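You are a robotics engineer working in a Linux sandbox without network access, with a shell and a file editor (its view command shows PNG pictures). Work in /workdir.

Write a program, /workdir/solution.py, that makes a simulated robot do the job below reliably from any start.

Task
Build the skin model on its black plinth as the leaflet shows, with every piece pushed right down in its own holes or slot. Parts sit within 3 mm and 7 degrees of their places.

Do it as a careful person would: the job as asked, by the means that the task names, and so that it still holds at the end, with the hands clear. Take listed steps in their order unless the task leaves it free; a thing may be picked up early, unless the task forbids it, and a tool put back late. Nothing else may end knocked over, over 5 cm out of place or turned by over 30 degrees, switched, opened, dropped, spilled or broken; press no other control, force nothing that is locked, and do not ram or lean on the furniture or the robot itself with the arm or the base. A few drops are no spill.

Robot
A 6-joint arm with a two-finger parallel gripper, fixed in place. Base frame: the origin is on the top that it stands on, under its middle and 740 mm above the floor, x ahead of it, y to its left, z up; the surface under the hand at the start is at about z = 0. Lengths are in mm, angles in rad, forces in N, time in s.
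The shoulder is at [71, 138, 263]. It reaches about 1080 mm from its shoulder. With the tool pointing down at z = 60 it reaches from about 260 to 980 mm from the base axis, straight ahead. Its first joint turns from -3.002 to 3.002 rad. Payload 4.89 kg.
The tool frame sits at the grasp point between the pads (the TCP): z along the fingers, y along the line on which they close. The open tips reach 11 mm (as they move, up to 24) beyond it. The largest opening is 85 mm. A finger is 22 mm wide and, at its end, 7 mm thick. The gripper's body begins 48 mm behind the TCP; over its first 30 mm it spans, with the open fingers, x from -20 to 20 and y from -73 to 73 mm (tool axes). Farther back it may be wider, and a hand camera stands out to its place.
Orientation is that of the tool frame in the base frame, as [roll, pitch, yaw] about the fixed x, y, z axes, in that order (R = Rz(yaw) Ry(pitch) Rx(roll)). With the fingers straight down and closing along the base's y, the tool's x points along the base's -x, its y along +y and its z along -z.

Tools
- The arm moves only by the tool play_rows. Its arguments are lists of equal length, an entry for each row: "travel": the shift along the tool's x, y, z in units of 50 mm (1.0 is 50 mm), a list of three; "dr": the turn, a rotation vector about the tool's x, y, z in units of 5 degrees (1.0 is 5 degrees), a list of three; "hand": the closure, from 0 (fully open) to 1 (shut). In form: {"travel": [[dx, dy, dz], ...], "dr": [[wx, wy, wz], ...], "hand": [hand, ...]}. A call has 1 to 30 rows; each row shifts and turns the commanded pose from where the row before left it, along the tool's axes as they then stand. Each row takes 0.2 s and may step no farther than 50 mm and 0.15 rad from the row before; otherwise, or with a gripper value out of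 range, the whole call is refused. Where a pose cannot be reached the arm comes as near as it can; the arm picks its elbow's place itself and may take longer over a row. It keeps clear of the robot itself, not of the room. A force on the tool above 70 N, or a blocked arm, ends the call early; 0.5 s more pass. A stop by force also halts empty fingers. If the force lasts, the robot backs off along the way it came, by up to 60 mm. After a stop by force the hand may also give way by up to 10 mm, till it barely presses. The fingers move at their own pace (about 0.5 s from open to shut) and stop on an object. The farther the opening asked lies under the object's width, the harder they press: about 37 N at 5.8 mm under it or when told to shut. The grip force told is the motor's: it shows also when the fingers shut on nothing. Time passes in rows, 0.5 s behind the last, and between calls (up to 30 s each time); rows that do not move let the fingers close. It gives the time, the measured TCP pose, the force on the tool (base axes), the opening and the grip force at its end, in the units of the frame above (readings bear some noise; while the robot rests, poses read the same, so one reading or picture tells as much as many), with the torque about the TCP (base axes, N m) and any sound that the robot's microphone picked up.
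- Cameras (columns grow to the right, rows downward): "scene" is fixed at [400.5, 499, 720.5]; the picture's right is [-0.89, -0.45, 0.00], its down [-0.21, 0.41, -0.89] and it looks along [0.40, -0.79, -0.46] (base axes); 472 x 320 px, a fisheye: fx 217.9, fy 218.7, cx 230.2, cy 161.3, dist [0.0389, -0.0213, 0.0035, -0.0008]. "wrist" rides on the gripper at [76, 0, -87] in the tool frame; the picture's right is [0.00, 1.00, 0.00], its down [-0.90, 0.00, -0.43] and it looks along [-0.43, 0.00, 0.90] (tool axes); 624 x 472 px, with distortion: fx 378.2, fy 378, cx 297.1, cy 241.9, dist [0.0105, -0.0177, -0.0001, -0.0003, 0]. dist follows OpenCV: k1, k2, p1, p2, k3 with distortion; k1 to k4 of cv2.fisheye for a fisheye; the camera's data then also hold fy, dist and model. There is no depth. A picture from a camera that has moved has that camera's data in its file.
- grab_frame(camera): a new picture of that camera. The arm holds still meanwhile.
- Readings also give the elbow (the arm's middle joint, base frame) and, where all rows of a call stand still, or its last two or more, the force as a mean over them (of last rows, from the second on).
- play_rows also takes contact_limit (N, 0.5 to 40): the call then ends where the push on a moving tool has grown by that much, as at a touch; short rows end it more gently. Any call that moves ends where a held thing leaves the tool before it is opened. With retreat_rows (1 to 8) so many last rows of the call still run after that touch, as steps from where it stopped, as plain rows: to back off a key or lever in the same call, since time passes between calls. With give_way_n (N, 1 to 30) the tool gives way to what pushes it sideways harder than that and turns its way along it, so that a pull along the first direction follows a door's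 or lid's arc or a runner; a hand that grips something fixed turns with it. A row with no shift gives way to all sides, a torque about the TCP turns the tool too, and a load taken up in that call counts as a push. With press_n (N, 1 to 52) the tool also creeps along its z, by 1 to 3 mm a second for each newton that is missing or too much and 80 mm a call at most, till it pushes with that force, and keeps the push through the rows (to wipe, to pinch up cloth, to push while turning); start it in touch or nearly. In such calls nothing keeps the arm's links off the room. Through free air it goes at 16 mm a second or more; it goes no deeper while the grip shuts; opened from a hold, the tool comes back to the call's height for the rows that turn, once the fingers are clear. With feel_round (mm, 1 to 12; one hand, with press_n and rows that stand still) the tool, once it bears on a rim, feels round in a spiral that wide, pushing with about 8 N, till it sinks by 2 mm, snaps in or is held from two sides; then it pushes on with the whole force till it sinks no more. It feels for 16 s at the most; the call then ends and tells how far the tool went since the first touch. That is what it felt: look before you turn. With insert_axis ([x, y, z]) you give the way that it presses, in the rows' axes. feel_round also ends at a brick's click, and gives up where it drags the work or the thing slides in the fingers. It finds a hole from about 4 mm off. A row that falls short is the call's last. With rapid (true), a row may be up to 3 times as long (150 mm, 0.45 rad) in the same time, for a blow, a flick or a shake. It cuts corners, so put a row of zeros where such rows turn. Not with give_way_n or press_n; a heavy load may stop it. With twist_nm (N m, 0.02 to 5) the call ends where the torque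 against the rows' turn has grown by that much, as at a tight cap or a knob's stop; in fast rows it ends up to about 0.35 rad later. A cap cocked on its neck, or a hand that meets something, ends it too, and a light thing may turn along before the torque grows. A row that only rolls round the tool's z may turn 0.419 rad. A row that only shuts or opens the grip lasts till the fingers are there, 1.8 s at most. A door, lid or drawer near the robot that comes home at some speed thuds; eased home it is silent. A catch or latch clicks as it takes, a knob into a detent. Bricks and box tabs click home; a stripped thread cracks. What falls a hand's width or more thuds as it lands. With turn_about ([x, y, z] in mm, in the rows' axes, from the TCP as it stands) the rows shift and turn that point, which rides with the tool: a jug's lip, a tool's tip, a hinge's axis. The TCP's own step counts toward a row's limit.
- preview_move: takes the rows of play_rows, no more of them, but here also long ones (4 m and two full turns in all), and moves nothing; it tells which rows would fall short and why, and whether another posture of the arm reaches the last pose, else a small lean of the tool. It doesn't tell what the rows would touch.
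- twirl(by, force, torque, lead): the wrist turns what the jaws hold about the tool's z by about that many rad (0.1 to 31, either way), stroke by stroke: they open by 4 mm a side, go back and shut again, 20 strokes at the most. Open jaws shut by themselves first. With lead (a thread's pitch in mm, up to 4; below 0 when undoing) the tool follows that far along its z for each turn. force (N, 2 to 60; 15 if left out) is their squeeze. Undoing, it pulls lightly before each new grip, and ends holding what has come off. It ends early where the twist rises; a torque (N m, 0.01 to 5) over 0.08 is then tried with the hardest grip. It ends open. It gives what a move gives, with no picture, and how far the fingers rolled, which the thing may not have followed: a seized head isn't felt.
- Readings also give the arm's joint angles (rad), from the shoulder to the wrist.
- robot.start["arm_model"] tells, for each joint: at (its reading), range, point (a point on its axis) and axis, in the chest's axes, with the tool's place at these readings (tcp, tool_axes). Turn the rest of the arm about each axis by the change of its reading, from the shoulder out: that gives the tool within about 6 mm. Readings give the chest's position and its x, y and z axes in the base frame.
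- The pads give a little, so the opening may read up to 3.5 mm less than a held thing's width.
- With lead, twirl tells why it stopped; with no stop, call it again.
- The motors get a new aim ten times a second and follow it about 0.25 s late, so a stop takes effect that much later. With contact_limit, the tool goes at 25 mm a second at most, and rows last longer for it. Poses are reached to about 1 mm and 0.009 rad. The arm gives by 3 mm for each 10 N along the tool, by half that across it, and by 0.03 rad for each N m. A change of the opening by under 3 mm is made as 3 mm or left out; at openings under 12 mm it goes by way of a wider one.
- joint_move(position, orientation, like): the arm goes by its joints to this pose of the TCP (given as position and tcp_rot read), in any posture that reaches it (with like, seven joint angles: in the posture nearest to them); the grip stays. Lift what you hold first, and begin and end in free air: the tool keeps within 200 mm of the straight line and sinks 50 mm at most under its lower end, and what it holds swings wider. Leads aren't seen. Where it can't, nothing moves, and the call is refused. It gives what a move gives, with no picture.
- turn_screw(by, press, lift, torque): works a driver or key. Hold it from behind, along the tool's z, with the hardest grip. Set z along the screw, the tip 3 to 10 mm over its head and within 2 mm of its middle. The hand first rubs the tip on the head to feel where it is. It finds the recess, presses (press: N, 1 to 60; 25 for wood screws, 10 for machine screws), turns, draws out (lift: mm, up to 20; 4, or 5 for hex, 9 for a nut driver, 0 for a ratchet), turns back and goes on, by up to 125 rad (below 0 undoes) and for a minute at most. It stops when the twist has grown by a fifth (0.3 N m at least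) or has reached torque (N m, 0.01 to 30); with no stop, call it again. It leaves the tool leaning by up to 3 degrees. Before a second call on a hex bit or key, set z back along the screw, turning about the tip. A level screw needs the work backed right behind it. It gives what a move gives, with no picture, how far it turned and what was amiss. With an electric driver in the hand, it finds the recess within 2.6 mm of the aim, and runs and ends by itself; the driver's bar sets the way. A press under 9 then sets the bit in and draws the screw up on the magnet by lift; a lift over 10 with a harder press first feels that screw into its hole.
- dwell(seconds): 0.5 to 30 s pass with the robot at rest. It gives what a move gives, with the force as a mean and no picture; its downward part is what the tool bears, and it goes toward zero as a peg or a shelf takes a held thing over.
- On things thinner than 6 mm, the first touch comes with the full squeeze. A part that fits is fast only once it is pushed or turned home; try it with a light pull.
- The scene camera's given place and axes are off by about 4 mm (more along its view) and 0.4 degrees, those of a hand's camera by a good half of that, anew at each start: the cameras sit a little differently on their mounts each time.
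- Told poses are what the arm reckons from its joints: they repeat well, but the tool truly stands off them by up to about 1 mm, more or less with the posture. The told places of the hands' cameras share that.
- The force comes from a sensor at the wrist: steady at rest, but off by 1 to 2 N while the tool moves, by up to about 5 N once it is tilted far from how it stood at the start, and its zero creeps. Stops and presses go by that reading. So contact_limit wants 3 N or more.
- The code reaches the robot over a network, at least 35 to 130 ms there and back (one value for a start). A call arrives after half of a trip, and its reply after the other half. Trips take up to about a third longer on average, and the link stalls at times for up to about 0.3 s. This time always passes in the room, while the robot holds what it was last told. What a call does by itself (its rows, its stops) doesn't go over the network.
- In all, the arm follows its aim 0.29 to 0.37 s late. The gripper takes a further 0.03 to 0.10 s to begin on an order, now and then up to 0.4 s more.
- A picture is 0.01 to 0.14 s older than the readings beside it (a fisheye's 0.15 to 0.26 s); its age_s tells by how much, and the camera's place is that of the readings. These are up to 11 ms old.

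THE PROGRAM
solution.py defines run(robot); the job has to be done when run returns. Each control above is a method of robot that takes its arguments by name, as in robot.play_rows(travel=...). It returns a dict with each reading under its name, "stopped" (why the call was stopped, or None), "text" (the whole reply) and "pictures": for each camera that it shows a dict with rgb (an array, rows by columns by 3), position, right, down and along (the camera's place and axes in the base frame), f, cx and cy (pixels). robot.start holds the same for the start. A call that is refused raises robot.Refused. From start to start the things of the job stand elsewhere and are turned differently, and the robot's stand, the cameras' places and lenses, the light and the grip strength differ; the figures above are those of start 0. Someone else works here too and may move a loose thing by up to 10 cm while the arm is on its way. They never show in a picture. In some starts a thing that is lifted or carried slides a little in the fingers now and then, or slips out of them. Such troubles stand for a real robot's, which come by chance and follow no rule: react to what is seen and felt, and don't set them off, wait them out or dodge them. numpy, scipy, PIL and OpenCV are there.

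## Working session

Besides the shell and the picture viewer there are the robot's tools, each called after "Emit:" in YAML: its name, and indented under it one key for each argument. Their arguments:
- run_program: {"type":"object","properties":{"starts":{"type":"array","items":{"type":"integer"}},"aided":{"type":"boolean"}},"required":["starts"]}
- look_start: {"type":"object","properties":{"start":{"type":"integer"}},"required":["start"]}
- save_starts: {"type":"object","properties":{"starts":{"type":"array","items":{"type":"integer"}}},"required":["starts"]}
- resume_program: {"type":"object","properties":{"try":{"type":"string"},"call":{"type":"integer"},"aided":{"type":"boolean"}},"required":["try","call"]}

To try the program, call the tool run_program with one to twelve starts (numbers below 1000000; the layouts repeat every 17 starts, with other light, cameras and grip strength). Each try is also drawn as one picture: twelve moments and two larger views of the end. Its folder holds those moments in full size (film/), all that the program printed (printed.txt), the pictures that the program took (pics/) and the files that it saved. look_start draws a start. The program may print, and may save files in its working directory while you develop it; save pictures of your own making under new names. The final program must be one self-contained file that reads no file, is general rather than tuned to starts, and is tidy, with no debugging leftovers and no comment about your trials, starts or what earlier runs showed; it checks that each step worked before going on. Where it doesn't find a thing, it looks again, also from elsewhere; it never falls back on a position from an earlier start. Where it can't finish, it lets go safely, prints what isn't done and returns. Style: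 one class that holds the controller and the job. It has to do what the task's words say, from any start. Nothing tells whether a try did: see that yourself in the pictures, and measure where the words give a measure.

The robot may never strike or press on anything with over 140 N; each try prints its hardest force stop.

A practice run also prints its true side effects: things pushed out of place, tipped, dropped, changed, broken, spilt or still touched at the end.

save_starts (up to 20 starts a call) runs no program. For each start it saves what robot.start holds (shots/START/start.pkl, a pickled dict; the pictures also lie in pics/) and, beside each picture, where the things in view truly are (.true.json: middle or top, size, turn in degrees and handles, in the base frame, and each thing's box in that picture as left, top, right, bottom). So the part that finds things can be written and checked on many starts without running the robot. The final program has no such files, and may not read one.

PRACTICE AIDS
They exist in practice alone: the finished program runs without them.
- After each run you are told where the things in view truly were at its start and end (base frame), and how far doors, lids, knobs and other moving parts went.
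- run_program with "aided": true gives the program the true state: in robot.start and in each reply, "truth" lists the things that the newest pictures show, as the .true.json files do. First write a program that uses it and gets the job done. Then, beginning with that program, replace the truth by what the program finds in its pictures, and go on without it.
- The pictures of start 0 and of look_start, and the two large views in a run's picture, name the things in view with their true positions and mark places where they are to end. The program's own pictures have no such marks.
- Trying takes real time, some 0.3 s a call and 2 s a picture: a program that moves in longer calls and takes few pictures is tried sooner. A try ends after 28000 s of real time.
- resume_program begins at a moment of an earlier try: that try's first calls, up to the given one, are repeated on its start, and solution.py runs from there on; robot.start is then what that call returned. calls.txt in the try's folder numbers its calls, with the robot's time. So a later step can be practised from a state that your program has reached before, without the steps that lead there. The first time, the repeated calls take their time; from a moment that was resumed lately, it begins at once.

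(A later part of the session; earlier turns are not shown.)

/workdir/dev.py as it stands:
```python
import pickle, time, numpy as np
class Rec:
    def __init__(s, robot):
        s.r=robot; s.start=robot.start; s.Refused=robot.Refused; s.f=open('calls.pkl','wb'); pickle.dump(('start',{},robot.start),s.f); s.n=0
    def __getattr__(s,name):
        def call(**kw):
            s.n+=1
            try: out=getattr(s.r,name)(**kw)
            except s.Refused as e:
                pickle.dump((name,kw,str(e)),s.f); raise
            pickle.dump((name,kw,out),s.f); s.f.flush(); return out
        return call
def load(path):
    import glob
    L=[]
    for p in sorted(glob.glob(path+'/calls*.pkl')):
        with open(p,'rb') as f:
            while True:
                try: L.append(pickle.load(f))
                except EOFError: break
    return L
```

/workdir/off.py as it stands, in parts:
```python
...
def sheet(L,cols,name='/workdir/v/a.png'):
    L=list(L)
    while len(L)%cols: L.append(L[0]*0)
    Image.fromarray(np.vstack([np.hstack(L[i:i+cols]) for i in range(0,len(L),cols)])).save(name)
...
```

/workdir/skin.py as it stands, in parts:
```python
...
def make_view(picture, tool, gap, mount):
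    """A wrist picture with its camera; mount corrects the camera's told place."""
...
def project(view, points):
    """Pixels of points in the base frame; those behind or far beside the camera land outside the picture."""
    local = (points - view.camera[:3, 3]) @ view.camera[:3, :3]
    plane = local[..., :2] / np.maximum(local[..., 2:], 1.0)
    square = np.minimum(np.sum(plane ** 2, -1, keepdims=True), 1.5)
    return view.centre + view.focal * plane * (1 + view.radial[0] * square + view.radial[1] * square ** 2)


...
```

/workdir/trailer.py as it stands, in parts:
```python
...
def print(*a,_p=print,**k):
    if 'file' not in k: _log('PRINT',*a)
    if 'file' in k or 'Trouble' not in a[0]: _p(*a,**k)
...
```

Emit:
run_program:
  starts: [1,4,6,8,11,12,13,14,15,16]
  aided: true

```text
start 1: the program ran to its end; ended at 996 s after 523 calls; force stops 0; side effects: none; picture: runs/018_start1/film.png
truly, at the start (base frame, mm): skin model plinth middle [532.0, 10.0, 50.0], turned 127.0 degrees; fat layer middle [268.0, -128.0, 19.0], turned 41.0 degrees; dermis layer middle [322.0, -190.0, 24.0], turned 41.0 degrees; epidermis layer middle [377.0, -253.0, 11.0], turned 41.0 degrees; model artery middle [815.0, 190.0, 21.0], turned 45.0 degrees; model vein middle [853.0, 319.0, 15.0], turned 24.0 degrees; model sweat gland middle [774.0, 119.0, 23.0], turned -13.0 degrees; model mole middle [784.0, 158.0, 17.0], turned 92.0 degrees; model oil gland middle [660.0, 331.0, 8.0], turned -135.0 degrees; model nerve ending middle [747.0, 343.0, 24.0], turned -141.0 degrees; model hair middle [633.0, 216.0, 57.0], turned 45.0 degrees; model hair middle [658.0, 240.0, 57.0], turned 45.0 degrees; model hair middle [682.0, 265.0, 57.0], turned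 45.0 degrees; epidermis name tab middle [709.0, 231.0, 22.0], turned 45.0 degrees; dermis name tab middle [755.0, 277.0, 22.0], turned 45.0 degrees; fat name tab middle [663.0, 185.0, 22.0], turned 45.0 degrees
truly, at the end (base frame, mm): skin model plinth middle [530.0, 10.0, 50.0], turned 127.0 degrees; fat layer middle [514.0, -2.0, 33.0], turned 127.0 degrees; dermis layer middle [537.0, -31.0, 68.0], turned 127.0 degrees; epidermis layer middle [561.0, -63.0, 95.0], turned 127.0 degrees; model artery middle [468.0, 58.0, 51.0], turned -55.0 degrees; model vein middle [449.0, 85.0, 51.0], turned -52.0 degrees; model sweat gland middle [503.0, 34.0, 95.0], turned 72.0 degrees; model mole middle [548.0, -72.0, 103.0], turned -143.0 degrees; model oil gland middle [528.0, 0.0, 94.0], turned 34.0 degrees; model nerve ending middle [497.0, 3.0, 96.0], turned -70.0 degrees; model hair middle [554.0, -34.0, 101.0], turned 82.0 degrees; model hair middle [586.0, -78.0, 101.0], turned -84.0 degrees; model hair middle [570.0, -56.0, 101.0], turned -159.0 degrees; epidermis name tab middle [613.0, -25.0, 36.0], turned 127.0 degrees; dermis name tab middle [559.0, 46.0, 36.0], turned 127.0 degrees; fat name tab middle [512.0, 109.0, 36.0], turned -53.0 degrees
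Not done: epidermis tab.

start 4: the program ran to its end; ended at 943 s after 500 calls; force stops 0; side effects: none; picture: runs/018_start4/film.png
truly, at the start (base frame, mm): skin model plinth middle [560.0, -39.0, 50.0], turned 122.0 degrees; fat layer middle [293.0, -188.0, 19.0], turned 48.0 degrees; dermis layer middle [355.0, -244.0, 24.0], turned 48.0 degrees; epidermis layer middle [417.0, -299.0, 11.0], turned 48.0 degrees; model artery middle [930.0, 237.0, 15.0], turned 133.0 degrees; model vein middle [863.0, 279.0, 6.0], turned 144.0 degrees; model sweat gland middle [814.0, 109.0, 12.0], turned 39.0 degrees; model mole middle [776.0, 82.0, 17.0], turned -176.0 degrees; model oil gland middle [963.0, 222.0, 18.0], turned 146.0 degrees; model nerve ending middle [734.0, 272.0, 24.0], turned -87.0 degrees; model hair middle [668.0, 181.0, 57.0], turned 45.0 degrees; model hair middle [693.0, 205.0, 57.0], turned 45.0 degrees; model hair middle [718.0, 230.0, 57.0], turned 45.0 degrees; epidermis name tab middle [745.0, 196.0, 22.0], turned 45.0 degrees; dermis name tab middle [790.0, 242.0, 22.0], turned 45.0 degrees; fat name tab middle [699.0, 150.0, 22.0], turned 45.0 degrees
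truly, at the end (base frame, mm): skin model plinth middle [557.0, -39.0, 50.0], turned 121.0 degrees; fat layer middle [540.0, -49.0, 33.0], turned 121.0 degrees; dermis layer middle [560.0, -82.0, 68.0], turned 120.0 degrees; epidermis layer middle [580.0, -117.0, 95.0], turned 120.0 degrees; model artery middle [502.0, 15.0, 51.0], turned 121.0 degrees; model vein middle [485.0, 43.0, 51.0], turned -59.0 degrees; model sweat gland middle [533.0, -14.0, 95.0], turned -73.0 degrees; model mole middle [567.0, -123.0, 103.0], turned 80.0 degrees; model oil gland middle [555.0, -50.0, 94.0], turned 116.0 degrees; model nerve ending middle [524.0, -44.0, 96.0], turned 19.0 degrees; model hair middle [591.0, -111.0, 101.0], turned -165.0 degrees; model hair middle [604.0, -135.0, 101.0], turned 106.0 degrees; model hair middle [577.0, -87.0, 101.0], turned -134.0 degrees; epidermis name tab middle [636.0, -83.0, 36.0], turned 121.0 degrees; dermis name tab middle [590.0, -6.0, 36.0], turned -59.0 degrees; fat name tab middle [549.0, 61.0, 36.0], turned -59.0 degrees
The skin model is built.

start 6: the program ran to its end; ended at 1153 s after 584 calls; force stops 0; side effects: none; picture: runs/018_start6/film.png
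truly, at the start (base frame, mm): skin model plinth middle [567.0, 5.0, 50.0], turned 166.0 degrees; fat layer middle [305.0, -171.0, 19.0], turned 43.0 degrees; dermis layer middle [362.0, -232.0, 24.0], turned 43.0 degrees; epidermis layer middle [402.0, -314.0, 11.0], turned -138.0 degrees; model artery middle [761.0, 292.0, 19.0], turned -138.0 degrees; model vein middle [896.0, 181.0, 19.0], turned -150.0 degrees; model sweat gland middle [779.0, 98.0, 23.0], turned 14.0 degrees; model mole middle [691.0, 133.0, 16.0], turned -59.0 degrees; model oil gland middle [687.0, 326.0, 8.0], turned -143.0 degrees; model nerve ending middle [877.0, 275.0, 20.0], turned -23.0 degrees; model hair middle [658.0, 188.0, 57.0], turned 42.0 degrees; model hair middle [683.0, 211.0, 57.0], turned 42.0 degrees; model hair middle [709.0, 235.0, 57.0], turned 42.0 degrees; epidermis name tab middle [735.0, 200.0, 22.0], turned 42.0 degrees; dermis name tab middle [783.0, 244.0, 22.0], turned 42.0 degrees; fat name tab middle [686.0, 156.0, 22.0], turned 42.0 degrees
truly, at the end (base frame, mm): skin model plinth middle [565.0, 2.0, 50.0], turned 166.0 degrees; fat layer middle [559.0, -18.0, 33.0], turned 167.0 degrees; dermis layer middle [597.0, -26.0, 68.0], turned 166.0 degrees; epidermis layer middle [636.0, -36.0, 95.0], turned 166.0 degrees; model artery middle [486.0, -1.0, 51.0], turned -13.0 degrees; model vein middle [454.0, 6.0, 51.0], turned -13.0 degrees; model sweat gland middle [530.0, 3.0, 95.0], turned 46.0 degrees; model mole middle [632.0, -50.0, 103.0], turned 26.0 degrees; model oil gland middle [570.0, -8.0, 94.0], turned 106.0 degrees; model nerve ending middle [544.0, -26.0, 96.0], turned -113.0 degrees; model hair middle [613.0, -17.0, 101.0], turned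 17.0 degrees; model hair middle [638.0, -25.0, 101.0], turned -29.0 degrees; model hair middle [665.0, -31.0, 101.0], turned -43.0 degrees; epidermis name tab middle [652.0, 27.0, 36.0], turned 166.0 degrees; dermis name tab middle [564.0, 48.0, 36.0], turned 166.0 degrees; fat name tab middle [489.0, 67.0, 36.0], turned -14.0 degrees
The skin model is built.

start 8: the program ran to its end; ended at 1892 s after 1014 calls; force stops 0; side effects: none; picture: runs/018_start8/film.png
truly, at the start (base frame, mm): skin model plinth middle [531.0, 72.0, 50.0], turned -54.0 degrees; fat layer middle [240.0, -89.0, 19.0], turned 47.0 degrees; dermis layer middle [301.0, -145.0, 24.0], turned 47.0 degrees; epidermis layer middle [361.0, -202.0, 11.0], turned 47.0 degrees; model artery middle [875.0, 304.0, 15.0], turned -13.0 degrees; model vein middle [725.0, 373.0, 17.0], turned 142.0 degrees; model sweat gland middle [733.0, 178.0, 23.0], turned -171.0 degrees; model oil gland middle [724.0, 294.0, 20.0], turned 132.0 degrees; model nerve ending middle [674.0, 337.0, 24.0], turned 58.0 degrees; model hair middle [597.0, 251.0, 57.0], turned 45.0 degrees; model hair middle [622.0, 276.0, 57.0], turned 45.0 degrees; model hair middle [647.0, 301.0, 57.0], turned 45.0 degrees; epidermis name tab middle [674.0, 267.0, 22.0], turned 45.0 degrees; dermis name tab middle [718.0, 315.0, 22.0], turned 45.0 degrees; fat name tab middle [628.0, 221.0, 22.0], turned 45.0 degrees; skin model leaflet middle [373.0, 342.0, 133.0], turned 55.0 degrees
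truly, at the end (base frame, mm): skin model plinth middle [543.0, 52.0, 50.0], turned -53.0 degrees; fat layer middle [560.0, 64.0, 33.0], turned -52.0 degrees; dermis layer middle [536.0, 94.0, 68.0], turned -53.0 degrees; epidermis layer middle [512.0, 126.0, 95.0], turned -53.0 degrees; model artery middle [606.0, 5.0, 51.0], turned 128.0 degrees; model vein middle [626.0, -21.0, 51.0], turned 128.0 degrees; model sweat gland middle [570.0, 29.0, 95.0], turned -143.0 degrees; model mole middle [524.0, 134.0, 103.0], turned -69.0 degrees; model oil gland middle [545.0, 62.0, 94.0], turned 101.0 degrees; model nerve ending middle [576.0, 60.0, 96.0], turned -175.0 degrees; model hair middle [518.0, 98.0, 101.0], turned 112.0 degrees; model hair middle [486.0, 141.0, 101.0], turned 67.0 degrees; model hair middle [501.0, 119.0, 101.0], turned 52.0 degrees; epidermis name tab middle [460.0, 87.0, 36.0], turned 127.0 degrees; dermis name tab middle [718.0, 315.0, 22.0], turned 45.0 degrees; fat name tab middle [628.0, 221.0, 22.0], turned 45.0 degrees
Not done: epidermis tab, dermis tab, fat tab.

start 11: the program ran to its end; ended at 882 s after 461 calls; force stops 0; side effects: none; picture: runs/018_start11/film.png
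truly, at the start (base frame, mm): skin model plinth middle [424.0, -437.0, 50.0], turned -179.0 degrees; fat layer middle [337.0, -691.0, 19.0], turned 84.0 degrees; dermis layer middle [420.0, -700.0, 24.0], turned 84.0 degrees; epidermis layer middle [502.0, -709.0, 11.0], turned 84.0 degrees; model artery middle [419.0, 16.0, 15.0], turned 36.0 degrees; model vein middle [312.0, 30.0, 6.0], turned 130.0 degrees; model sweat gland middle [500.0, -149.0, 23.0], turned 80.0 degrees; model mole middle [494.0, -188.0, 17.0], turned -75.0 degrees; model hair middle [345.0, -200.0, 57.0], turned 90.0 degrees; model hair middle [345.0, -165.0, 57.0], turned 90.0 degrees; model hair middle [345.0, -130.0, 57.0], turned 90.0 degrees; epidermis name tab middle [388.0, -135.0, 22.0], turned 90.0 degrees; dermis name tab middle [388.0, -70.0, 22.0], turned 90.0 degrees; fat name tab middle [388.0, -200.0, 22.0], turned 90.0 degrees; skin model leaflet middle [126.0, -472.0, 133.0], turned 98.0 degrees; layer tray middle [420.0, -700.0, 7.0], turned 84.0 degrees
truly, at the end (base frame, mm): skin model plinth middle [423.0, -437.0, 50.0], turned -179.0 degrees; fat layer middle [423.0, -457.0, 33.0], turned -179.0 degrees; dermis layer middle [461.0, -456.0, 68.0], turned -179.0 degrees; epidermis layer middle [501.0, -455.0, 95.0], turned -179.0 degrees; model artery middle [348.0, -459.0, 51.0], turned -179.0 degrees; model vein middle [315.0, -459.0, 51.0], turned 2.0 degrees; model sweat gland middle [387.0, -444.0, 95.0], turned -55.0 degrees; model mole middle [501.0, -470.0, 103.0], turned 164.0 degrees; model oil gland middle [430.0, -445.0, 94.0], turned -75.0 degrees; model nerve ending middle [410.0, -468.0, 96.0], turned -49.0 degrees; model hair middle [474.0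, -443.0, 101.0], turned -57.0 degrees; model hair middle [528.0, -442.0, 101.0], turned 164.0 degrees; model hair middle [501.0, -442.0, 101.0], turned -47.0 degrees; epidermis name tab middle [500.0, -391.0, 36.0], turned -178.0 degrees; dermis name tab middle [410.0, -392.0, 36.0], turned -179.0 degrees; fat name tab middle [332.0, -394.0, 36.0], turned -179.0 degrees
Not done: epidermis tab.

start 12: the program ran to its end; ended at 1005 s after 502 calls; force stops 0; side effects: none; picture: runs/018_start12/film.png
truly, at the start (base frame, mm): skin model plinth middle [553.0, -1.0, 50.0], turned -95.0 degrees; fat layer middle [262.0, -156.0, 19.0], turned 45.0 degrees; dermis layer middle [320.0, -215.0, 24.0], turned 45.0 degrees; epidermis layer middle [378.0, -274.0, 11.0], turned 45.0 degrees; model artery middle [815.0, 190.0, 21.0], turned 45.0 degrees; model vein middle [877.0, 233.0, 17.0], turned -49.0 degrees; model sweat gland middle [761.0, 146.0, 23.0], turned -89.0 degrees; model mole middle [667.0, 137.0, 17.0], turned -121.0 degrees; model oil gland middle [929.0, 253.0, 18.0], turned -64.0 degrees; model nerve ending middle [853.0, 268.0, 20.0], turned -117.0 degrees; model hair middle [633.0, 216.0, 57.0], turned 45.0 degrees; model hair middle [658.0, 240.0, 57.0], turned 45.0 degrees; model hair middle [682.0, 265.0, 57.0], turned 45.0 degrees; epidermis name tab middle [709.0, 231.0, 22.0], turned 45.0 degrees; dermis name tab middle [755.0, 277.0, 22.0], turned 45.0 degrees; fat name tab middle [663.0, 185.0, 22.0], turned 45.0 degrees
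truly, at the end (base frame, mm): skin model plinth middle [552.0, 0.0, 50.0], turned -97.0 degrees; fat layer middle [572.0, -2.0, 33.0], turned -97.0 degrees; dermis layer middle [576.0, 36.0, 68.0], turned -97.0 degrees; epidermis layer middle [581.0, 75.0, 95.0], turned -97.0 degrees; model artery middle [564.0, -76.0, 51.0], turned -96.0 degrees; model vein middle [560.0, -109.0, 51.0], turned 84.0 degrees; model sweat gland middle [555.0, -34.0, 95.0], turned 144.0 degrees; model mole middle [596.0, 73.0, 103.0], turned 128.0 degrees; model oil gland middle [561.0, 7.0, 94.0], turned -162.0 degrees; model nerve ending middle [581.0, -17.0, 96.0], turned 146.0 degrees; model hair middle [565.0, 51.0, 101.0], turned -22.0 degrees; model hair middle [569.0, 78.0, 101.0], turned -97.0 degrees; model hair middle [572.0, 105.0, 101.0], turned -112.0 degrees; epidermis name tab middle [517.0, 84.0, 36.0], turned -97.0 degrees; dermis name tab middle [506.0, -6.0, 36.0], turned -97.0 degrees; fat name tab middle [497.0, -83.0, 36.0], turned -97.0 degrees
The skin model is built.

start 13: the program ran to its end; ended at 1093 s after 556 calls; force stops 1, the hardest at 74 N; side effects: none; picture: runs/018_start13/film.png
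truly, at the start (base frame, mm): skin model plinth middle [576.0, 17.0, 50.0], turned 125.0 degrees; fat layer middle [293.0, -122.0, 19.0], turned 38.0 degrees; dermis layer middle [343.0, -188.0, 24.0], turned 38.0 degrees; epidermis layer middle [394.0, -254.0, 11.0], turned 38.0 degrees; model artery middle [762.0, 343.0, 17.0], turned -35.0 degrees; model vein middle [887.0, 263.0, 15.0], turned 12.0 degrees; model sweat gland middle [704.0, 121.0, 23.0], turned -125.0 degrees; model mole middle [784.0, 136.0, 13.0], turned -134.0 degrees; model oil gland middle [852.0, 307.0, 18.0], turned -4.0 degrees; model nerve ending middle [725.0, 390.0, 20.0], turned 129.0 degrees; model hair middle [633.0, 216.0, 57.0], turned 45.0 degrees; model hair middle [658.0, 240.0, 57.0], turned 45.0 degrees; model hair middle [682.0, 265.0, 57.0], turned 45.0 degrees; epidermis name tab middle [709.0, 231.0, 22.0], turned 45.0 degrees; dermis name tab middle [755.0, 277.0, 22.0], turned 45.0 degrees; fat name tab middle [663.0, 185.0, 22.0], turned 45.0 degrees
truly, at the end (base frame, mm): skin model plinth middle [574.0, 17.0, 50.0], turned 126.0 degrees; fat layer middle [558.0, 5.0, 33.0], turned 125.0 degrees; dermis layer middle [580.0, -25.0, 68.0], turned 126.0 degrees; epidermis layer middle [603.0, -57.0, 95.0], turned -54.0 degrees; model artery middle [515.0, 67.0, 51.0], turned -55.0 degrees; model vein middle [496.0, 94.0, 51.0], turned 126.0 degrees; model sweat gland middle [548.0, 41.0, 95.0], turned 77.0 degrees; model mole middle [591.0, -67.0, 103.0], turned -173.0 degrees; model oil gland middle [572.0, 6.0, 94.0], turned -130.0 degrees; model nerve ending middle [541.0, 10.0, 96.0], turned 45.0 degrees; model hair middle [597.0, -28.0, 101.0], turned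 35.0 degrees; model hair middle [613.0, -50.0, 101.0], turned 128.0 degrees; model hair middle [628.0, -73.0, 101.0], turned -159.0 degrees; epidermis name tab middle [656.0, -21.0, 36.0], turned 126.0 degrees; dermis name tab middle [604.0, 52.0, 36.0], turned -54.0 degrees; fat name tab middle [559.0, 116.0, 36.0], turned -54.0 degrees
The skin model is built.

start 14: the program did not end by itself; ended at 757 s after 412 calls; force stops 0; side effects: none; picture: runs/018_start14/film.png
truly, at the start (base frame, mm): skin model plinth middle [573.0, -30.0, 50.0], turned 127.0 degrees; fat layer middle [296.0, -173.0, 19.0], turned 44.0 degrees; dermis layer middle [354.0, -233.0, 24.0], turned 44.0 degrees; epidermis layer middle [459.0, -243.0, 11.0], turned 55.0 degrees; model vein middle [873.0, 307.0, 15.0], turned -26.0 degrees; model sweat gland middle [817.0, 105.0, 13.0], turned -131.0 degrees; model mole middle [775.0, 87.0, 17.0], turned 15.0 degrees; model oil gland middle [754.0, 263.0, 22.0], turned 61.0 degrees; model nerve ending middle [921.0, 261.0, 20.0], turned 147.0 degrees; model hair middle [671.0, 173.0, 57.0], turned 45.0 degrees; model hair middle [696.0, 198.0, 57.0], turned 45.0 degrees; model hair middle [720.0, 223.0, 57.0], turned 45.0 degrees; epidermis name tab middle [747.0, 189.0, 22.0], turned 45.0 degrees; dermis name tab middle [793.0, 235.0, 22.0], turned 45.0 degrees; fat name tab middle [702.0, 143.0, 22.0], turned 45.0 degrees; skin model leaflet middle [391.0, 213.0, 133.0], turned 38.0 degrees
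truly, at the end (base frame, mm): skin model plinth middle [573.0, -31.0, 50.0], turned 127.0 degrees; fat layer middle [557.0, -42.0, 33.0], turned 127.0 degrees; dermis layer middle [580.0, -72.0, 68.0], turned 127.0 degrees; epidermis layer middle [604.0, -105.0, 95.0], turned 126.0 degrees; model artery middle [512.0, 18.0, 51.0], turned -53.0 degrees; model vein middle [493.0, 44.0, 51.0], turned 127.0 degrees; model oil gland middle [572.0, -41.0, 94.0], turned 127.0 degrees; model nerve ending middle [540.0, -38.0, 96.0], turned 140.0 degrees; dermis name tab middle [793.0, 235.0, 22.0], turned 45.0 degrees; fat name tab middle [702.0, 143.0, 22.0], turned 45.0 degrees; model parts tray middle [774.0, 170.0, 18.0], turned 45.0 degrees; skin model leaflet middle [436.0, 249.0, 133.0], turned 38.0 degrees

start 15: the program did not end by itself; ended at 610 s after 334 calls; force stops 0; side effects: sk right tipped; sk right on the floor; sk vein on the floor; sk mole on the floor; sk oil on the floor; sk hair0 on the floor; picture: runs/018_start15/film.png
truly, at the start (base frame, mm): skin model plinth middle [552.0, -6.0, 50.0], turned -92.0 degrees; fat layer middle [295.0, -182.0, 19.0], turned 45.0 degrees; dermis layer middle [354.0, -240.0, 24.0], turned 45.0 degrees; epidermis layer middle [379.0, -335.0, 11.0], turned 39.0 degrees; model artery middle [916.0, 167.0, 20.0], turned 136.0 degrees; model vein middle [896.0, 284.0, 15.0], turned -26.0 degrees; model mole middle [845.0, 114.0, 12.0], turned -131.0 degrees; model oil gland middle [743.0, 256.0, 22.0], turned -156.0 degrees; model nerve ending middle [806.0, 355.0, 20.0], turned 42.0 degrees; model hair middle [676.0, 177.0, 57.0], turned 46.0 degrees; model hair middle [700.0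, 203.0, 57.0], turned 46.0 degrees; model hair middle [725.0, 228.0, 57.0], turned 46.0 degrees; epidermis name tab middle [752.0, 194.0, 22.0], turned 46.0 degrees; dermis name tab middle [797.0, 241.0, 22.0], turned 46.0 degrees; fat name tab middle [707.0, 148.0, 22.0], turned 46.0 degrees; skin model leaflet middle [374.0, 191.0, 133.0], turned 46.0 degrees
truly, at the end (base frame, mm): skin model plinth middle [552.0, -6.0, 50.0], turned -92.0 degrees; fat layer middle [572.0, -6.0, 33.0], turned -92.0 degrees; dermis layer middle [573.0, 32.0, 68.0], turned -92.0 degrees; epidermis layer middle [575.0, 72.0, 95.0], turned -92.0 degrees; model artery middle [569.0, -75.0, 54.0], turned -92.0 degrees; model oil gland middle [597.0, -1278.0, -731.0], turned 79.0 degrees

start 16: the program ran to its end; ended at 818 s after 445 calls; force stops 0; side effects: none; picture: runs/018_start16/film.png
truly, at the start (base frame, mm): skin model plinth middle [416.0, -421.0, 50.0], turned -174.0 degrees; fat layer middle [335.0, -712.0, 19.0], turned 92.0 degrees; dermis layer middle [418.0, -710.0, 24.0], turned 92.0 degrees; epidermis layer middle [501.0, -707.0, 11.0], turned 92.0 degrees; model artery middle [492.0, -90.0, 21.0], turned 90.0 degrees; model vein middle [413.0, 4.0, 6.0], turned -81.0 degrees; model sweat gland middle [487.0, -190.0, 23.0], turned -119.0 degrees; model oil gland middle [392.0, 66.0, 8.0], turned 3.0 degrees; model nerve ending middle [516.0, 12.0, 20.0], turned 94.0 degrees; model hair middle [345.0, -200.0, 57.0], turned 90.0 degrees; model hair middle [345.0, -165.0, 57.0], turned 90.0 degrees; model hair middle [345.0, -130.0, 57.0], turned 90.0 degrees; epidermis name tab middle [388.0, -135.0, 22.0], turned 90.0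 degrees; dermis name tab middle [388.0, -70.0, 22.0], turned 90.0 degrees; fat name tab middle [388.0, -200.0, 22.0], turned 90.0 degrees; model parts tray middle [420.0, -130.0, 18.0], turned 90.0 degrees
truly, at the end (base frame, mm): skin model plinth middle [415.0, -422.0, 50.0], turned -174.0 degrees; fat layer middle [417.0, -443.0, 33.0], turned -174.0 degrees; dermis layer middle [455.0, -439.0, 68.0], turned -174.0 degrees; epidermis layer middle [495.0, -434.0, 95.0], turned -174.0 degrees; model artery middle [342.0, -452.0, 51.0], turned -174.0 degrees; model vein middle [310.0, -456.0, 51.0], turned 6.0 degrees; model sweat gland middle [381.0, -434.0, 95.0], turned 97.0 degrees; model mole middle [496.0, -449.0, 103.0], turned 112.0 degrees; model oil gland middle [424.0, -430.0, 94.0], turned 129.0 degrees; model nerve ending middle [404.0, -456.0, 96.0], turned 57.0 degrees; model hair middle [494.0, -423.0, 101.0], turned -95.0 degrees; model hair middle [521.0, -419.0, 101.0], turned 21.0 degrees; model hair middle [467.0, -425.0, 101.0], turned -25.0 degrees; epidermis name tab middle [489.0, -370.0, 36.0], turned -174.0 degrees; dermis name tab middle [399.0, -379.0, 36.0], turned -174.0 degrees; fat name tab middle [321.0, -387.0, 36.0], turned 6.0 degrees
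The skin model is built.
```

```bash
cd /workdir; cat > lg.sh <<'E'
# lg.sh run from to
awk -v a=$2 -v b=$3 '{n=substr($1,2)+0} n>=a && n<=b' runs/$1/dev.txt | sed -E 's/foot\(tool\).*m\[([0-9.]+)\] n\[[ 0-9]+\] m\[([0-9.]+)\] n\[[ 0-9]+\]/ k\1 s\2/; s/ +/ /g; s/the force on the tool//; s/ t=[0-9.]+ real.*//' | cut -c1-${4:-175}
E
sh lg.sh 018_start15 135 999 | head -60; tail -3 runs/018_start15/calls.txt; tail -3 runs/018_start15/printed.txt; echo; sh lg.sh 018_start14 385 999; tail -2 runs/018_start14/calls.txt; tail -3 runs/018_start14/printed.txt
```

```text
[136] settle [-0.25 -0.41 -0.37] [-0.28 -0.17 0.08] 
[137] lower left 0.4 F [0.5 0.4 0.1] 
[138] grasp artery gap 53.8 lean 11 cost 1.2 tool [ 2.9 0. 38.1] yaw 180.0 tilt 170.0 (13s)
[142] check_hold artery ERR [-0.2 -7. -0.7] tilt 0/39 -> ERR [-0.2 -5.5 -2.8] tilt 2/39 v42 gap 53.8 k0.03 s0.84 slid [ 0.7 -0.1 2.3] -1.8 
[142] confirm fat layer True v42 [572.4 -6.3 34.3] yaw -91.8 tilt 0.0 d[ 0.11 -0.7 1. ] r[-0.01 0.01 -0.2 ] m[0.82] n[66] 
[144] settle [ 0.05 -0.15 -0.42] [-0.14 -0.11 0.05] 
[145] rows {'contact_limit': 6.0} z 84.2 F [-0.1, 0.5, 0.8] gap 53.8 | row 5:  changed by [ 0.1 0. -10.6]
[145] lower left 8.0 F [-0.1 0.5 0.8] (3s)
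[146] rows {'press_n': 12, 'feel_round': 4} z 81.2 F [0.1, -3.6, 7.6] gap 53.8 | [-4.7 -0.6 -3. ]
[148] rows {'press_n': 20} z 75.4 F [-1.6, -5.3, 13.5] gap 53.8 | [ 0.4 -2.6 -5.5]
[151] release artery d[-0.92 -5.47 -2.73] r[-0. -0.07 -1.13] (4s)
[155] confirm artery True v44 [565.3 -78.8 49.1] yaw -92.6 tilt 0.0 d[-1.37 0.62 0.24] r[0. 0.07 0.28] m[0.92 0.39] n[57 57] 
[155] confirm fat layer True v44 [571.5 -5.9 33.3] yaw -92.1 tilt 0.0 d[-0.38 -0.88 -0.99] r[-0. 0. -0.3] m[0.97 0.95] n[53 61] 
[155] height_over_seat artery inf v44 mid [-1.9 -3.6 -1.5] ERR [-0.7 -5.8 -4.9] tilt 0/81
[158] confirm artery True v45 [565.2 -78. 51.1] yaw -92.5 tilt 0.0 d[-0.84 -0.16 2.02] r[-0. -0. 0.1] m[0.79 0.82 0.64] n[62 60 77] 
[162] settle [-0.57 -0.19 0.4 ] [ 0.09 0.09 -0.14] (5s)
[163] lower left 0.1 F [-0.3 0.9 0.3] 
[164] grasp artery gap 53.8 lean 10 cost 1.2 tool [ 2.9 0. 38.1] yaw 180.0 tilt 170.0 (15s)
[167] check_hold artery ERR [-0.3 -5.5 -4.2] tilt 0/82 -> ERR [-0.3 -5.5 -4.2] tilt 0/82 v46 gap 53.8 k0.8 s0.78 slid [-2.4 0. 2.5] -0.5 
[167] confirm fat layer True v46 [571.7 -5.5 34. ] yaw -92.1 tilt 0.0 d[-0.34 0.11 0.77] r[-0. -0. -0.05] m[0.84] n[65] 
[168] settle [-0.29 0.18 0.15] [ 0.12 0.2 -0.12] 
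[169] rows {'contact_limit': 6.0} z 74.8 F [-0.2, 1.0, 0.2] gap 53.8 | row 5:  changed by [ 0.3 0. -17.8]
[169] lower left 1.4 F [-0.2 1. 0.2] (4s)
[170] rows {'press_n': 20} z 74.3 F [-4.6, 3.6, 19.0] gap 53.8 | [ 0.4 -0.2 -0.5]
[173] release artery d[-0.07 0.35 -1.14] r[-0.09 0.11 -0.14] (4s)
[177] confirm artery True v48 [569.2 -79.9 50.6] yaw -92.2 tilt 0.0 d[-0.52 -0.09 0.4 ] r[ 0.09 -0.11 0.04] m[0.87 0.64] n[57 77] 
[177] confirm fat layer True v48 [570.1 -5.7 33. ] yaw -91.2 tilt 0.0 d[ 0.23 -1.51 -1.07] r[-0. 0. 0.97] m[0.87 0.89] n[57 61] 
[177] height_over_seat artery 0.3 v48 mid [-0.8 0.5 0.3] ERR [ 0.2 -4.9 -3.4] tilt 0/81
[181] confirm vein True v50 [896. 284.1 14.7] yaw 154.4 tilt 0.0 d[ 0.28 0.73 -0.15] r[ 0. -0. -0.19] m[0.89 0.93 0.99 0.92] n[61 80 70 41] 
[181] height_over_seat vein inf v50 mid [-404.3 320. -35.5] ERR [ 0. 0.1 -0.3] tilt 0/0
[184] confirm vein True v51 [896. 283.9 14.3] yaw 154.4 tilt 0.0 d[-0.06 0.16 -0.39] r[-0. 0. 0.06] m[0.98 0.96 0.93 0.92] n[64 71 80 62] 
[186] settle [-0.12 0.28 -0.58] [-0.27 -0.09 0.2 ] 
[187] lower left 0.5 F [0.4 1.2 0.1] 
[188] grasp vein gap 53.8 lean 10 cost 1.2 tool [ 2.4 0. 35.1] yaw 180.0 tilt 170.0 (9s)
[190] rows {} z 201.6 F [0.1, 1.4, -0.5] gap 0.0 | row 19: the held thing left the tool; t [ -99.2 -258. 153.4]
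[190] PRINT Trouble: the vein slipped out of the fingers.
[197] search vein False best 0.98 
[203] search vein False best 0.03 
[209] search vein False best 0.03 
[215] search vein False best 0.03 
[221] search vein False best 0.03 
[227] search vein False best 0.09 
[233] search vein False best 0.05 
[233] PRINT Trouble: the vein is nowhere to be seen.
[240] search vein False best 0.05 
[246] search vein False best 0.04 
[252] search vein False best 0.04 
[258] search vein False best 0.04 
[264] search vein False best 0.04 
[270] search vein False best 0.09 
[276] search vein False best 0.05 
[276] PRINT Trouble: the vein is nowhere to be seen.
[283] search vein False best 0.05 
[289] search vein False best 0.05 
[295] search vein False best 0.05 
[301] search vein False best 0.05 
[307] search vein False best 0.05 
[313] search vein False best 0.09 
[319] search vein False best 0.05 
[319] PRINT Trouble: the vein is nowhere to be seen.
332 607.5 s grab_frame
333 610.3 s play_rows
334 610.3 s grab_frame

[386] confirm epidermis tab True v98 [657.3 -64. 38.8] yaw 124.0 tilt 4.1 d[ 1.88 0.29 -0.32] r[-2.22 -3.96 -3.11] m[0.93 0.2 ] n[68 57] 
[386] confirm plinth True v98 [572.7 -30.3 49. ] yaw 126.8 tilt 0.0 d[ 0.01 0.39 -0.33] r[ 0.01 -0.01 -0.09] m[0.92 0.87] n[176 175] 
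[386] height_over_seat epidermis tab 3.3 v98 mid [ 0.3 -2.5 3.3] ERR [1.3 2. 2.8] tilt 4/0
[389] confirm epidermis tab True v99 [656.3 -65.7 35.8] yaw 126.2 tilt 2.1 d[-2.02 1.48 -2.87] r[-0.97 3.17 2.28] m[0.95 0.76 0.98] n[83 55 68] 
[391] settle [-0.23 0.49 -0.7 ] [-0.08 -0.39 0.32] 
[392] lower left -0.1 F [-0.5 1.1 0.6] 
[393] grasp epidermis tab gap 46.0 lean 18 cost 2.1 tool [-0. -4.5 39.5] yaw -90.0 tilt 160.0 (10s)
[394] rows {'press_n': 40} z 52.1 F [-6.0, 6.3, 31.6] gap 46.0 | [ 1.3 0.9 -5.4]
[397] release epidermis tab d[-0.46 -2.56 -4.9 ] r[-2.33 -0.62 -0.25] (8s)
[401] confirm epidermis tab True v101 [657.7 -64.5 36.4] yaw 126.9 tilt 9.3 d[ 0.22 -3.18 5.92] r[-7.03 0.64 0.35] m[0.55 0.85] n[92 58] 
[401] confirm plinth True v101 [572.6 -30.3 49. ] yaw 126.8 tilt 0.0 d[ 0.06 0.06 -0.07] r[ 0. 0.01 -0.02] m[0.89 0.92] n[158 129] 
[401] height_over_seat epidermis tab 1.0 v101 mid [-0.3 -2.6 1. ] ERR [1.7 1.5 0.4] tilt 9/0
[405] confirm dermis tab True v103 [793.1 235.6 21.8] yaw 45.7 tilt 0.7 d[-0.43 -1.24 -0.16] r[-1.69 0.56 0.28] m[0.94 0.75 0.77 0.77 0.93] n[63 65 78 36 52] 
[405] height_over_seat dermis tab inf v103 mid [ 68.8 -290.9 -13.5] ERR [ 0.1 0.6 -0.2] tilt 1/0
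[408] confirm dermis tab True v104 [793.2 235.5 21.9] yaw 46.0 tilt 1.0 d[-0.07 -0.22 0.04] r[-0.27 0.21 0.25] m[0.95 0.77 0.78 0.97] n[81 78 36 52] 
411 756.0 s play_rows
412 757.1 s play_rows
```

View /workdir/runs/018_start15/film.png

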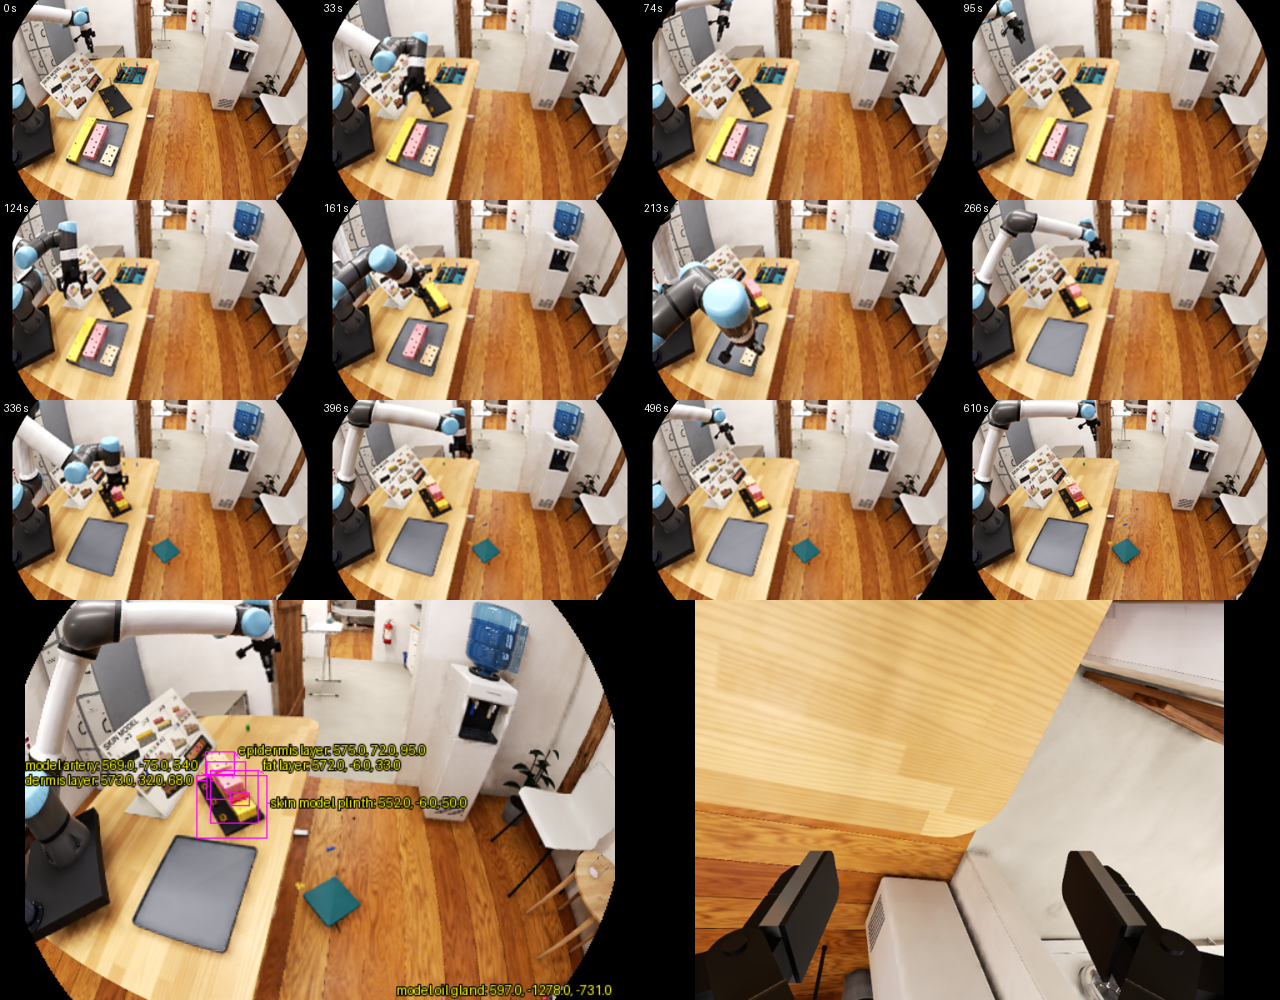

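```bash
cd /workdir && free -m | head -2; dmesg 2>/dev/null | tail -3 | cut -c1-200; rm -f v/a.png; cat > t25.py <<'E'
from off import *
import sys
L=dev.load('runs/018_start15')
for i in range(133,143):
    n,kw,o=L[i]
    if n=='play_rows': print(i,len(kw['travel']),o['position'],o['contact_force'],o['moment'],o['finger_gap'],[l for l in o['text'].split('\n') if 'ound' in l or 'heard' in l])
ims=[]
for i in (130,132,135,142):
    while L[i][0]!='grab_frame': i-=1
    o=L[i][2]; p=o['pictures']['wrist']; print(i,[(t['name'],t['centre'],t['tilt']) for t in o['truth'] if 'artery' in t['name'] or 'parts tray' in t['name']])
    v=make_view(p,np.eye(4),0,np.eye(4)); c=project(v,np.array([916.,167,20])) if i<140 else np.array([300,250.])
    im=cv2.resize(np.pad(p['rgb'],((200,200),(200,200),(0,0)))[int(c[1])+120:int(c[1])+280,int(c[0])+120:int(c[0])+280],None,fx=2,fy=2,interpolation=cv2.INTER_CUBIC)[::-1,::-1]; ims.append(im)
sheet(ims,4)
E
python3 t25.py
```

```text
               total        used        free      shared  buff/cache   available
Mem:            3984         307        3723          13         155        3677
134 3 [914.8, 169.7, 72.7] [0.4, 0.8, 0.2] [-0.12, 0.1, 0.0] 69.4 []
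135 2 [914.9, 169.6, 73.7] [0.3, 0.7, -0.1] [-0.12, 0.06, -0.01] 69.4 []
136 2 [914.2, 168.4, 73.6] [0.8, 1.0, -0.1] [-0.15, 0.14, -0.04] 69.4 []
137 8 [913.6, 168.8, 44.4] [0.5, 0.4, 0.1] [-0.05, 0.08, -0.02] 69.4 []
138 2 [913.6, 168.9, 44.9] [0.1, 0.4, 2.7] [-0.09, 0.08, -0.03] 53.8 []
139 3 [914.1, 169.3, 69.1] [0.5, 0.7, -3.1] [-0.13, -0.11, -0.03] 53.8 []
140 30 [615.4, -80.9, 194.8] [0.5, 0.9, -0.5] [-0.12, 0.09, 0.03] 53.8 ['heard: thud, thud, thud, thud']
141 7 [571.8, -84.7, 101.0] [0.1, 0.5, -0.1] [-0.07, 0.04, 0.0] 53.8 []
129 [('model artery', [916.0, 167.0, 20.0], 8), ('model parts tray', [779.0, 176.0, 18.0], 0)]
129 [('model artery', [916.0, 167.0, 20.0], 8), ('model parts tray', [779.0, 176.0, 18.0], 0)]
133 [('model artery', [916.0, 167.0, 20.0], 8), ('model parts tray', [779.0, 176.0, 18.0], 0)]
142 [('model artery', [572.0, -74.0, 77.0], 39)]
```

View /workdir/v/a.png

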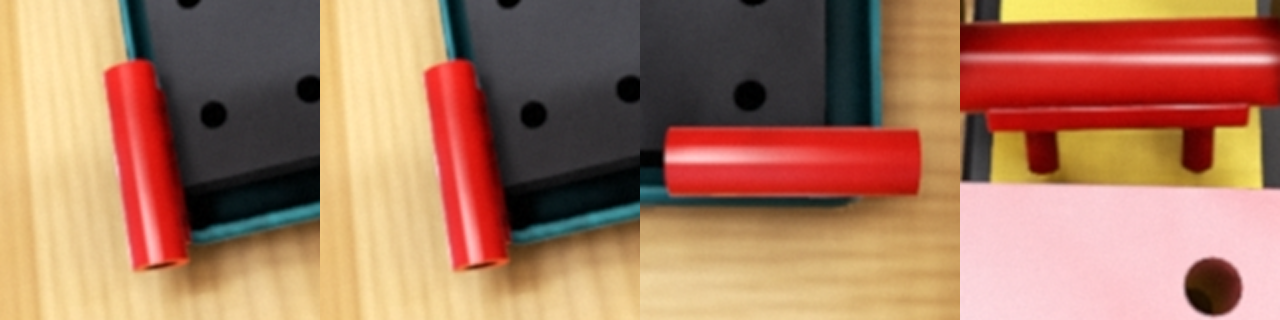

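```bash
cd /workdir && for s in 1 4 6 8 11 12 13 14 16; do echo "== $s: $(grep -h PRINT runs/018_start$s/dev.txt | sed 's/PRINT Trouble: //; s/the //' | cut -c1-60 | head -12| tr '\n' ' ')"; done; grep -n "passed its" runs/018_start13/dev.txt | cut -c1-150; n=$(grep -m1 "PRINT" runs/018_start13/dev.txt | sed 's/].*//; s/\[//'); sh lg.sh 018_start13 $((n-6)) $((n+50)) 160
```

```text
== 1: [523] PRINT Not done: epidermis tab. 
== 4: [241] oil gland is no longer where it was. [249] oil gland is no longer where it was. [500] PRINT The skin model is built. 
== 6: [584] PRINT The skin model is built. 
== 8: [478] epidermis tab is nowhere to be seen. [617] epidermis tab is nowhere to be seen. [667] epidermis tab is nowhere to be seen. [716] epidermis tab is nowhere to be seen. [827] epidermis tab cannot be made out. [873] epidermis tab is nowhere to be seen. [919] epidermis tab is nowhere to be seen. [965] epidermis tab is nowhere to be seen. [1011] epidermis tab is nowhere to be seen. [1011] epidermis tab could not be put in. [1014] PRINT Not done: epidermis tab, dermis tab, fat tab. 
== 11: [461] PRINT Not done: epidermis tab. 
== 12: [502] PRINT The skin model is built. 
== 13: [116] fingers missed the epidermis layer. [140] epidermis layer slipped out of the fingers. [556] PRINT The skin model is built. 
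== 14: 
== 16: [445] PRINT The skin model is built. 
64:[114]    rows {} z 42.0 F [0.6, -0.9, 1.2] gap 0.0 | row 2: the force on the tool passed its [-0.3  0.7  7.2]
[112] settle [ 0.77 0.13 -0.12] [-0.09 -0.22 -0.03] 
[113] lower left 0.5 F [-0.1 -0.2 0.8] 
[114] rows {} z 42.0 F [0.6, -0.9, 1.2] gap 0.0 | row 2:  passed its [-0.3 0.7 7.2]
[116] PRINT Trouble: the fingers missed the epidermis layer.
[120] confirm epidermis layer False v37 [ 393.1 -253.4 11.9] yaw 37.4 tilt 0.0 d[-0. 0. 0.] r[-0. 0. 0.] m[0.16 0.17] n[171 172] 
[127] search epidermis layer True [ 407.7 -273.3 11.5] yaw 37.6 tilt 0.0 best 0.95 
[131] confirm epidermis layer True v42 [ 407.9 -273.2 11.8] yaw 37.7 tilt 0.0 d[ 0.17 -0.06 0.24] r[-0. -0. 0.02] m[0.92 0.84 0.96 0.96] n[170 171 150 150] 
[131] height_over_seat epidermis layer inf v42 mid [-66. 276.6 -83.3] ERR [-1.1 0.8 0.8] tilt 0/0
[134] confirm epidermis layer True v43 [ 408.1 -273.2 11.9] yaw 37.7 tilt 0.0 d[ 0.09 -0.12 0.17] r[-0. 0. 0.02] m[0.78 0.92 0.89 0.96] n[206 170 171 150] 
[136] settle [ 0.14 -0.32 0.41] [-0. 0.06 -0.05] 
[137] lower left -0.2 F [-0.1 0. 0.8] 
[138] grasp epidermis layer gap 58.9 lean 0 cost 1.0 tool [ 0.2 0. 23.4] yaw 180.0 tilt 180.0 (17s)
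[140] PRINT Trouble: the epidermis layer slipped out of the fingers.
[147] search epidermis layer True [ 381.6 -242.1 12.7] yaw -143.4 tilt 2.2 best 0.91 
[151] confirm epidermis layer True v48 [ 380.8 -242.4 12. ] yaw -143.3 tilt 2.1 d[ 0.78 -0.16 -0.74] r[ 0.04 -0.15 0.09] m[0.79 0.83 0.95] n[169 170 108] 
[151] height_over_seat epidermis layer inf v48 mid [-25.3 281.6 -83.1] ERR [-0.2 -0.4 1. ] tilt 2/180
[154] confirm epidermis layer True v49 [ 380.8 -242.6 11.8] yaw -143.1 tilt 0.0 d[ 0.09 0.36 -0.15] r[2.14 0.03 0.23] m[0.66 0.82 0.81 0.94] n[205 171 168 108] 
[156] settle [ 0.28 0.3 -0.04] [0.13 0.17 0.06] 
[157] lower left 0.6 F [ 0.2 -0.5 1.1] 
[158] grasp epidermis layer gap 55.9 lean 0 cost 1.1 tool [ 0.2 -0. 23.4] yaw -0.0 tilt 180.0 (10s)
[161] check_hold epidermis layer ERR [ 0.2 -0.2 0.8] tilt 0/180 -> ERR [ 0.2 -0.2 0.8] tilt 0/180 v50 gap 55.9 k0.56 s0.63 slid [-0.7 -1.1 1.4] 0.2 
[161] confirm plinth True v50 [572.5 13.2 49.4] yaw 124.3 tilt 0.0 d[ 0.32 0.26 -0.14] r[ 0.01 -0.01 0.01] m[0.9] n[201] 
[165] settle [-0.12 -0.59 0.09] [ 0.08 0.08 -0.2 ] (8s)
[166] rows {'contact_limit': 14.0} z 122.2 F [1.0, 0.6, 0.7] gap 55.9 | row 5:  changed by [ 0.3 1. -5.8]
[166] lower left 12.3 F [1. 0.6 0.7] (5s)
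```

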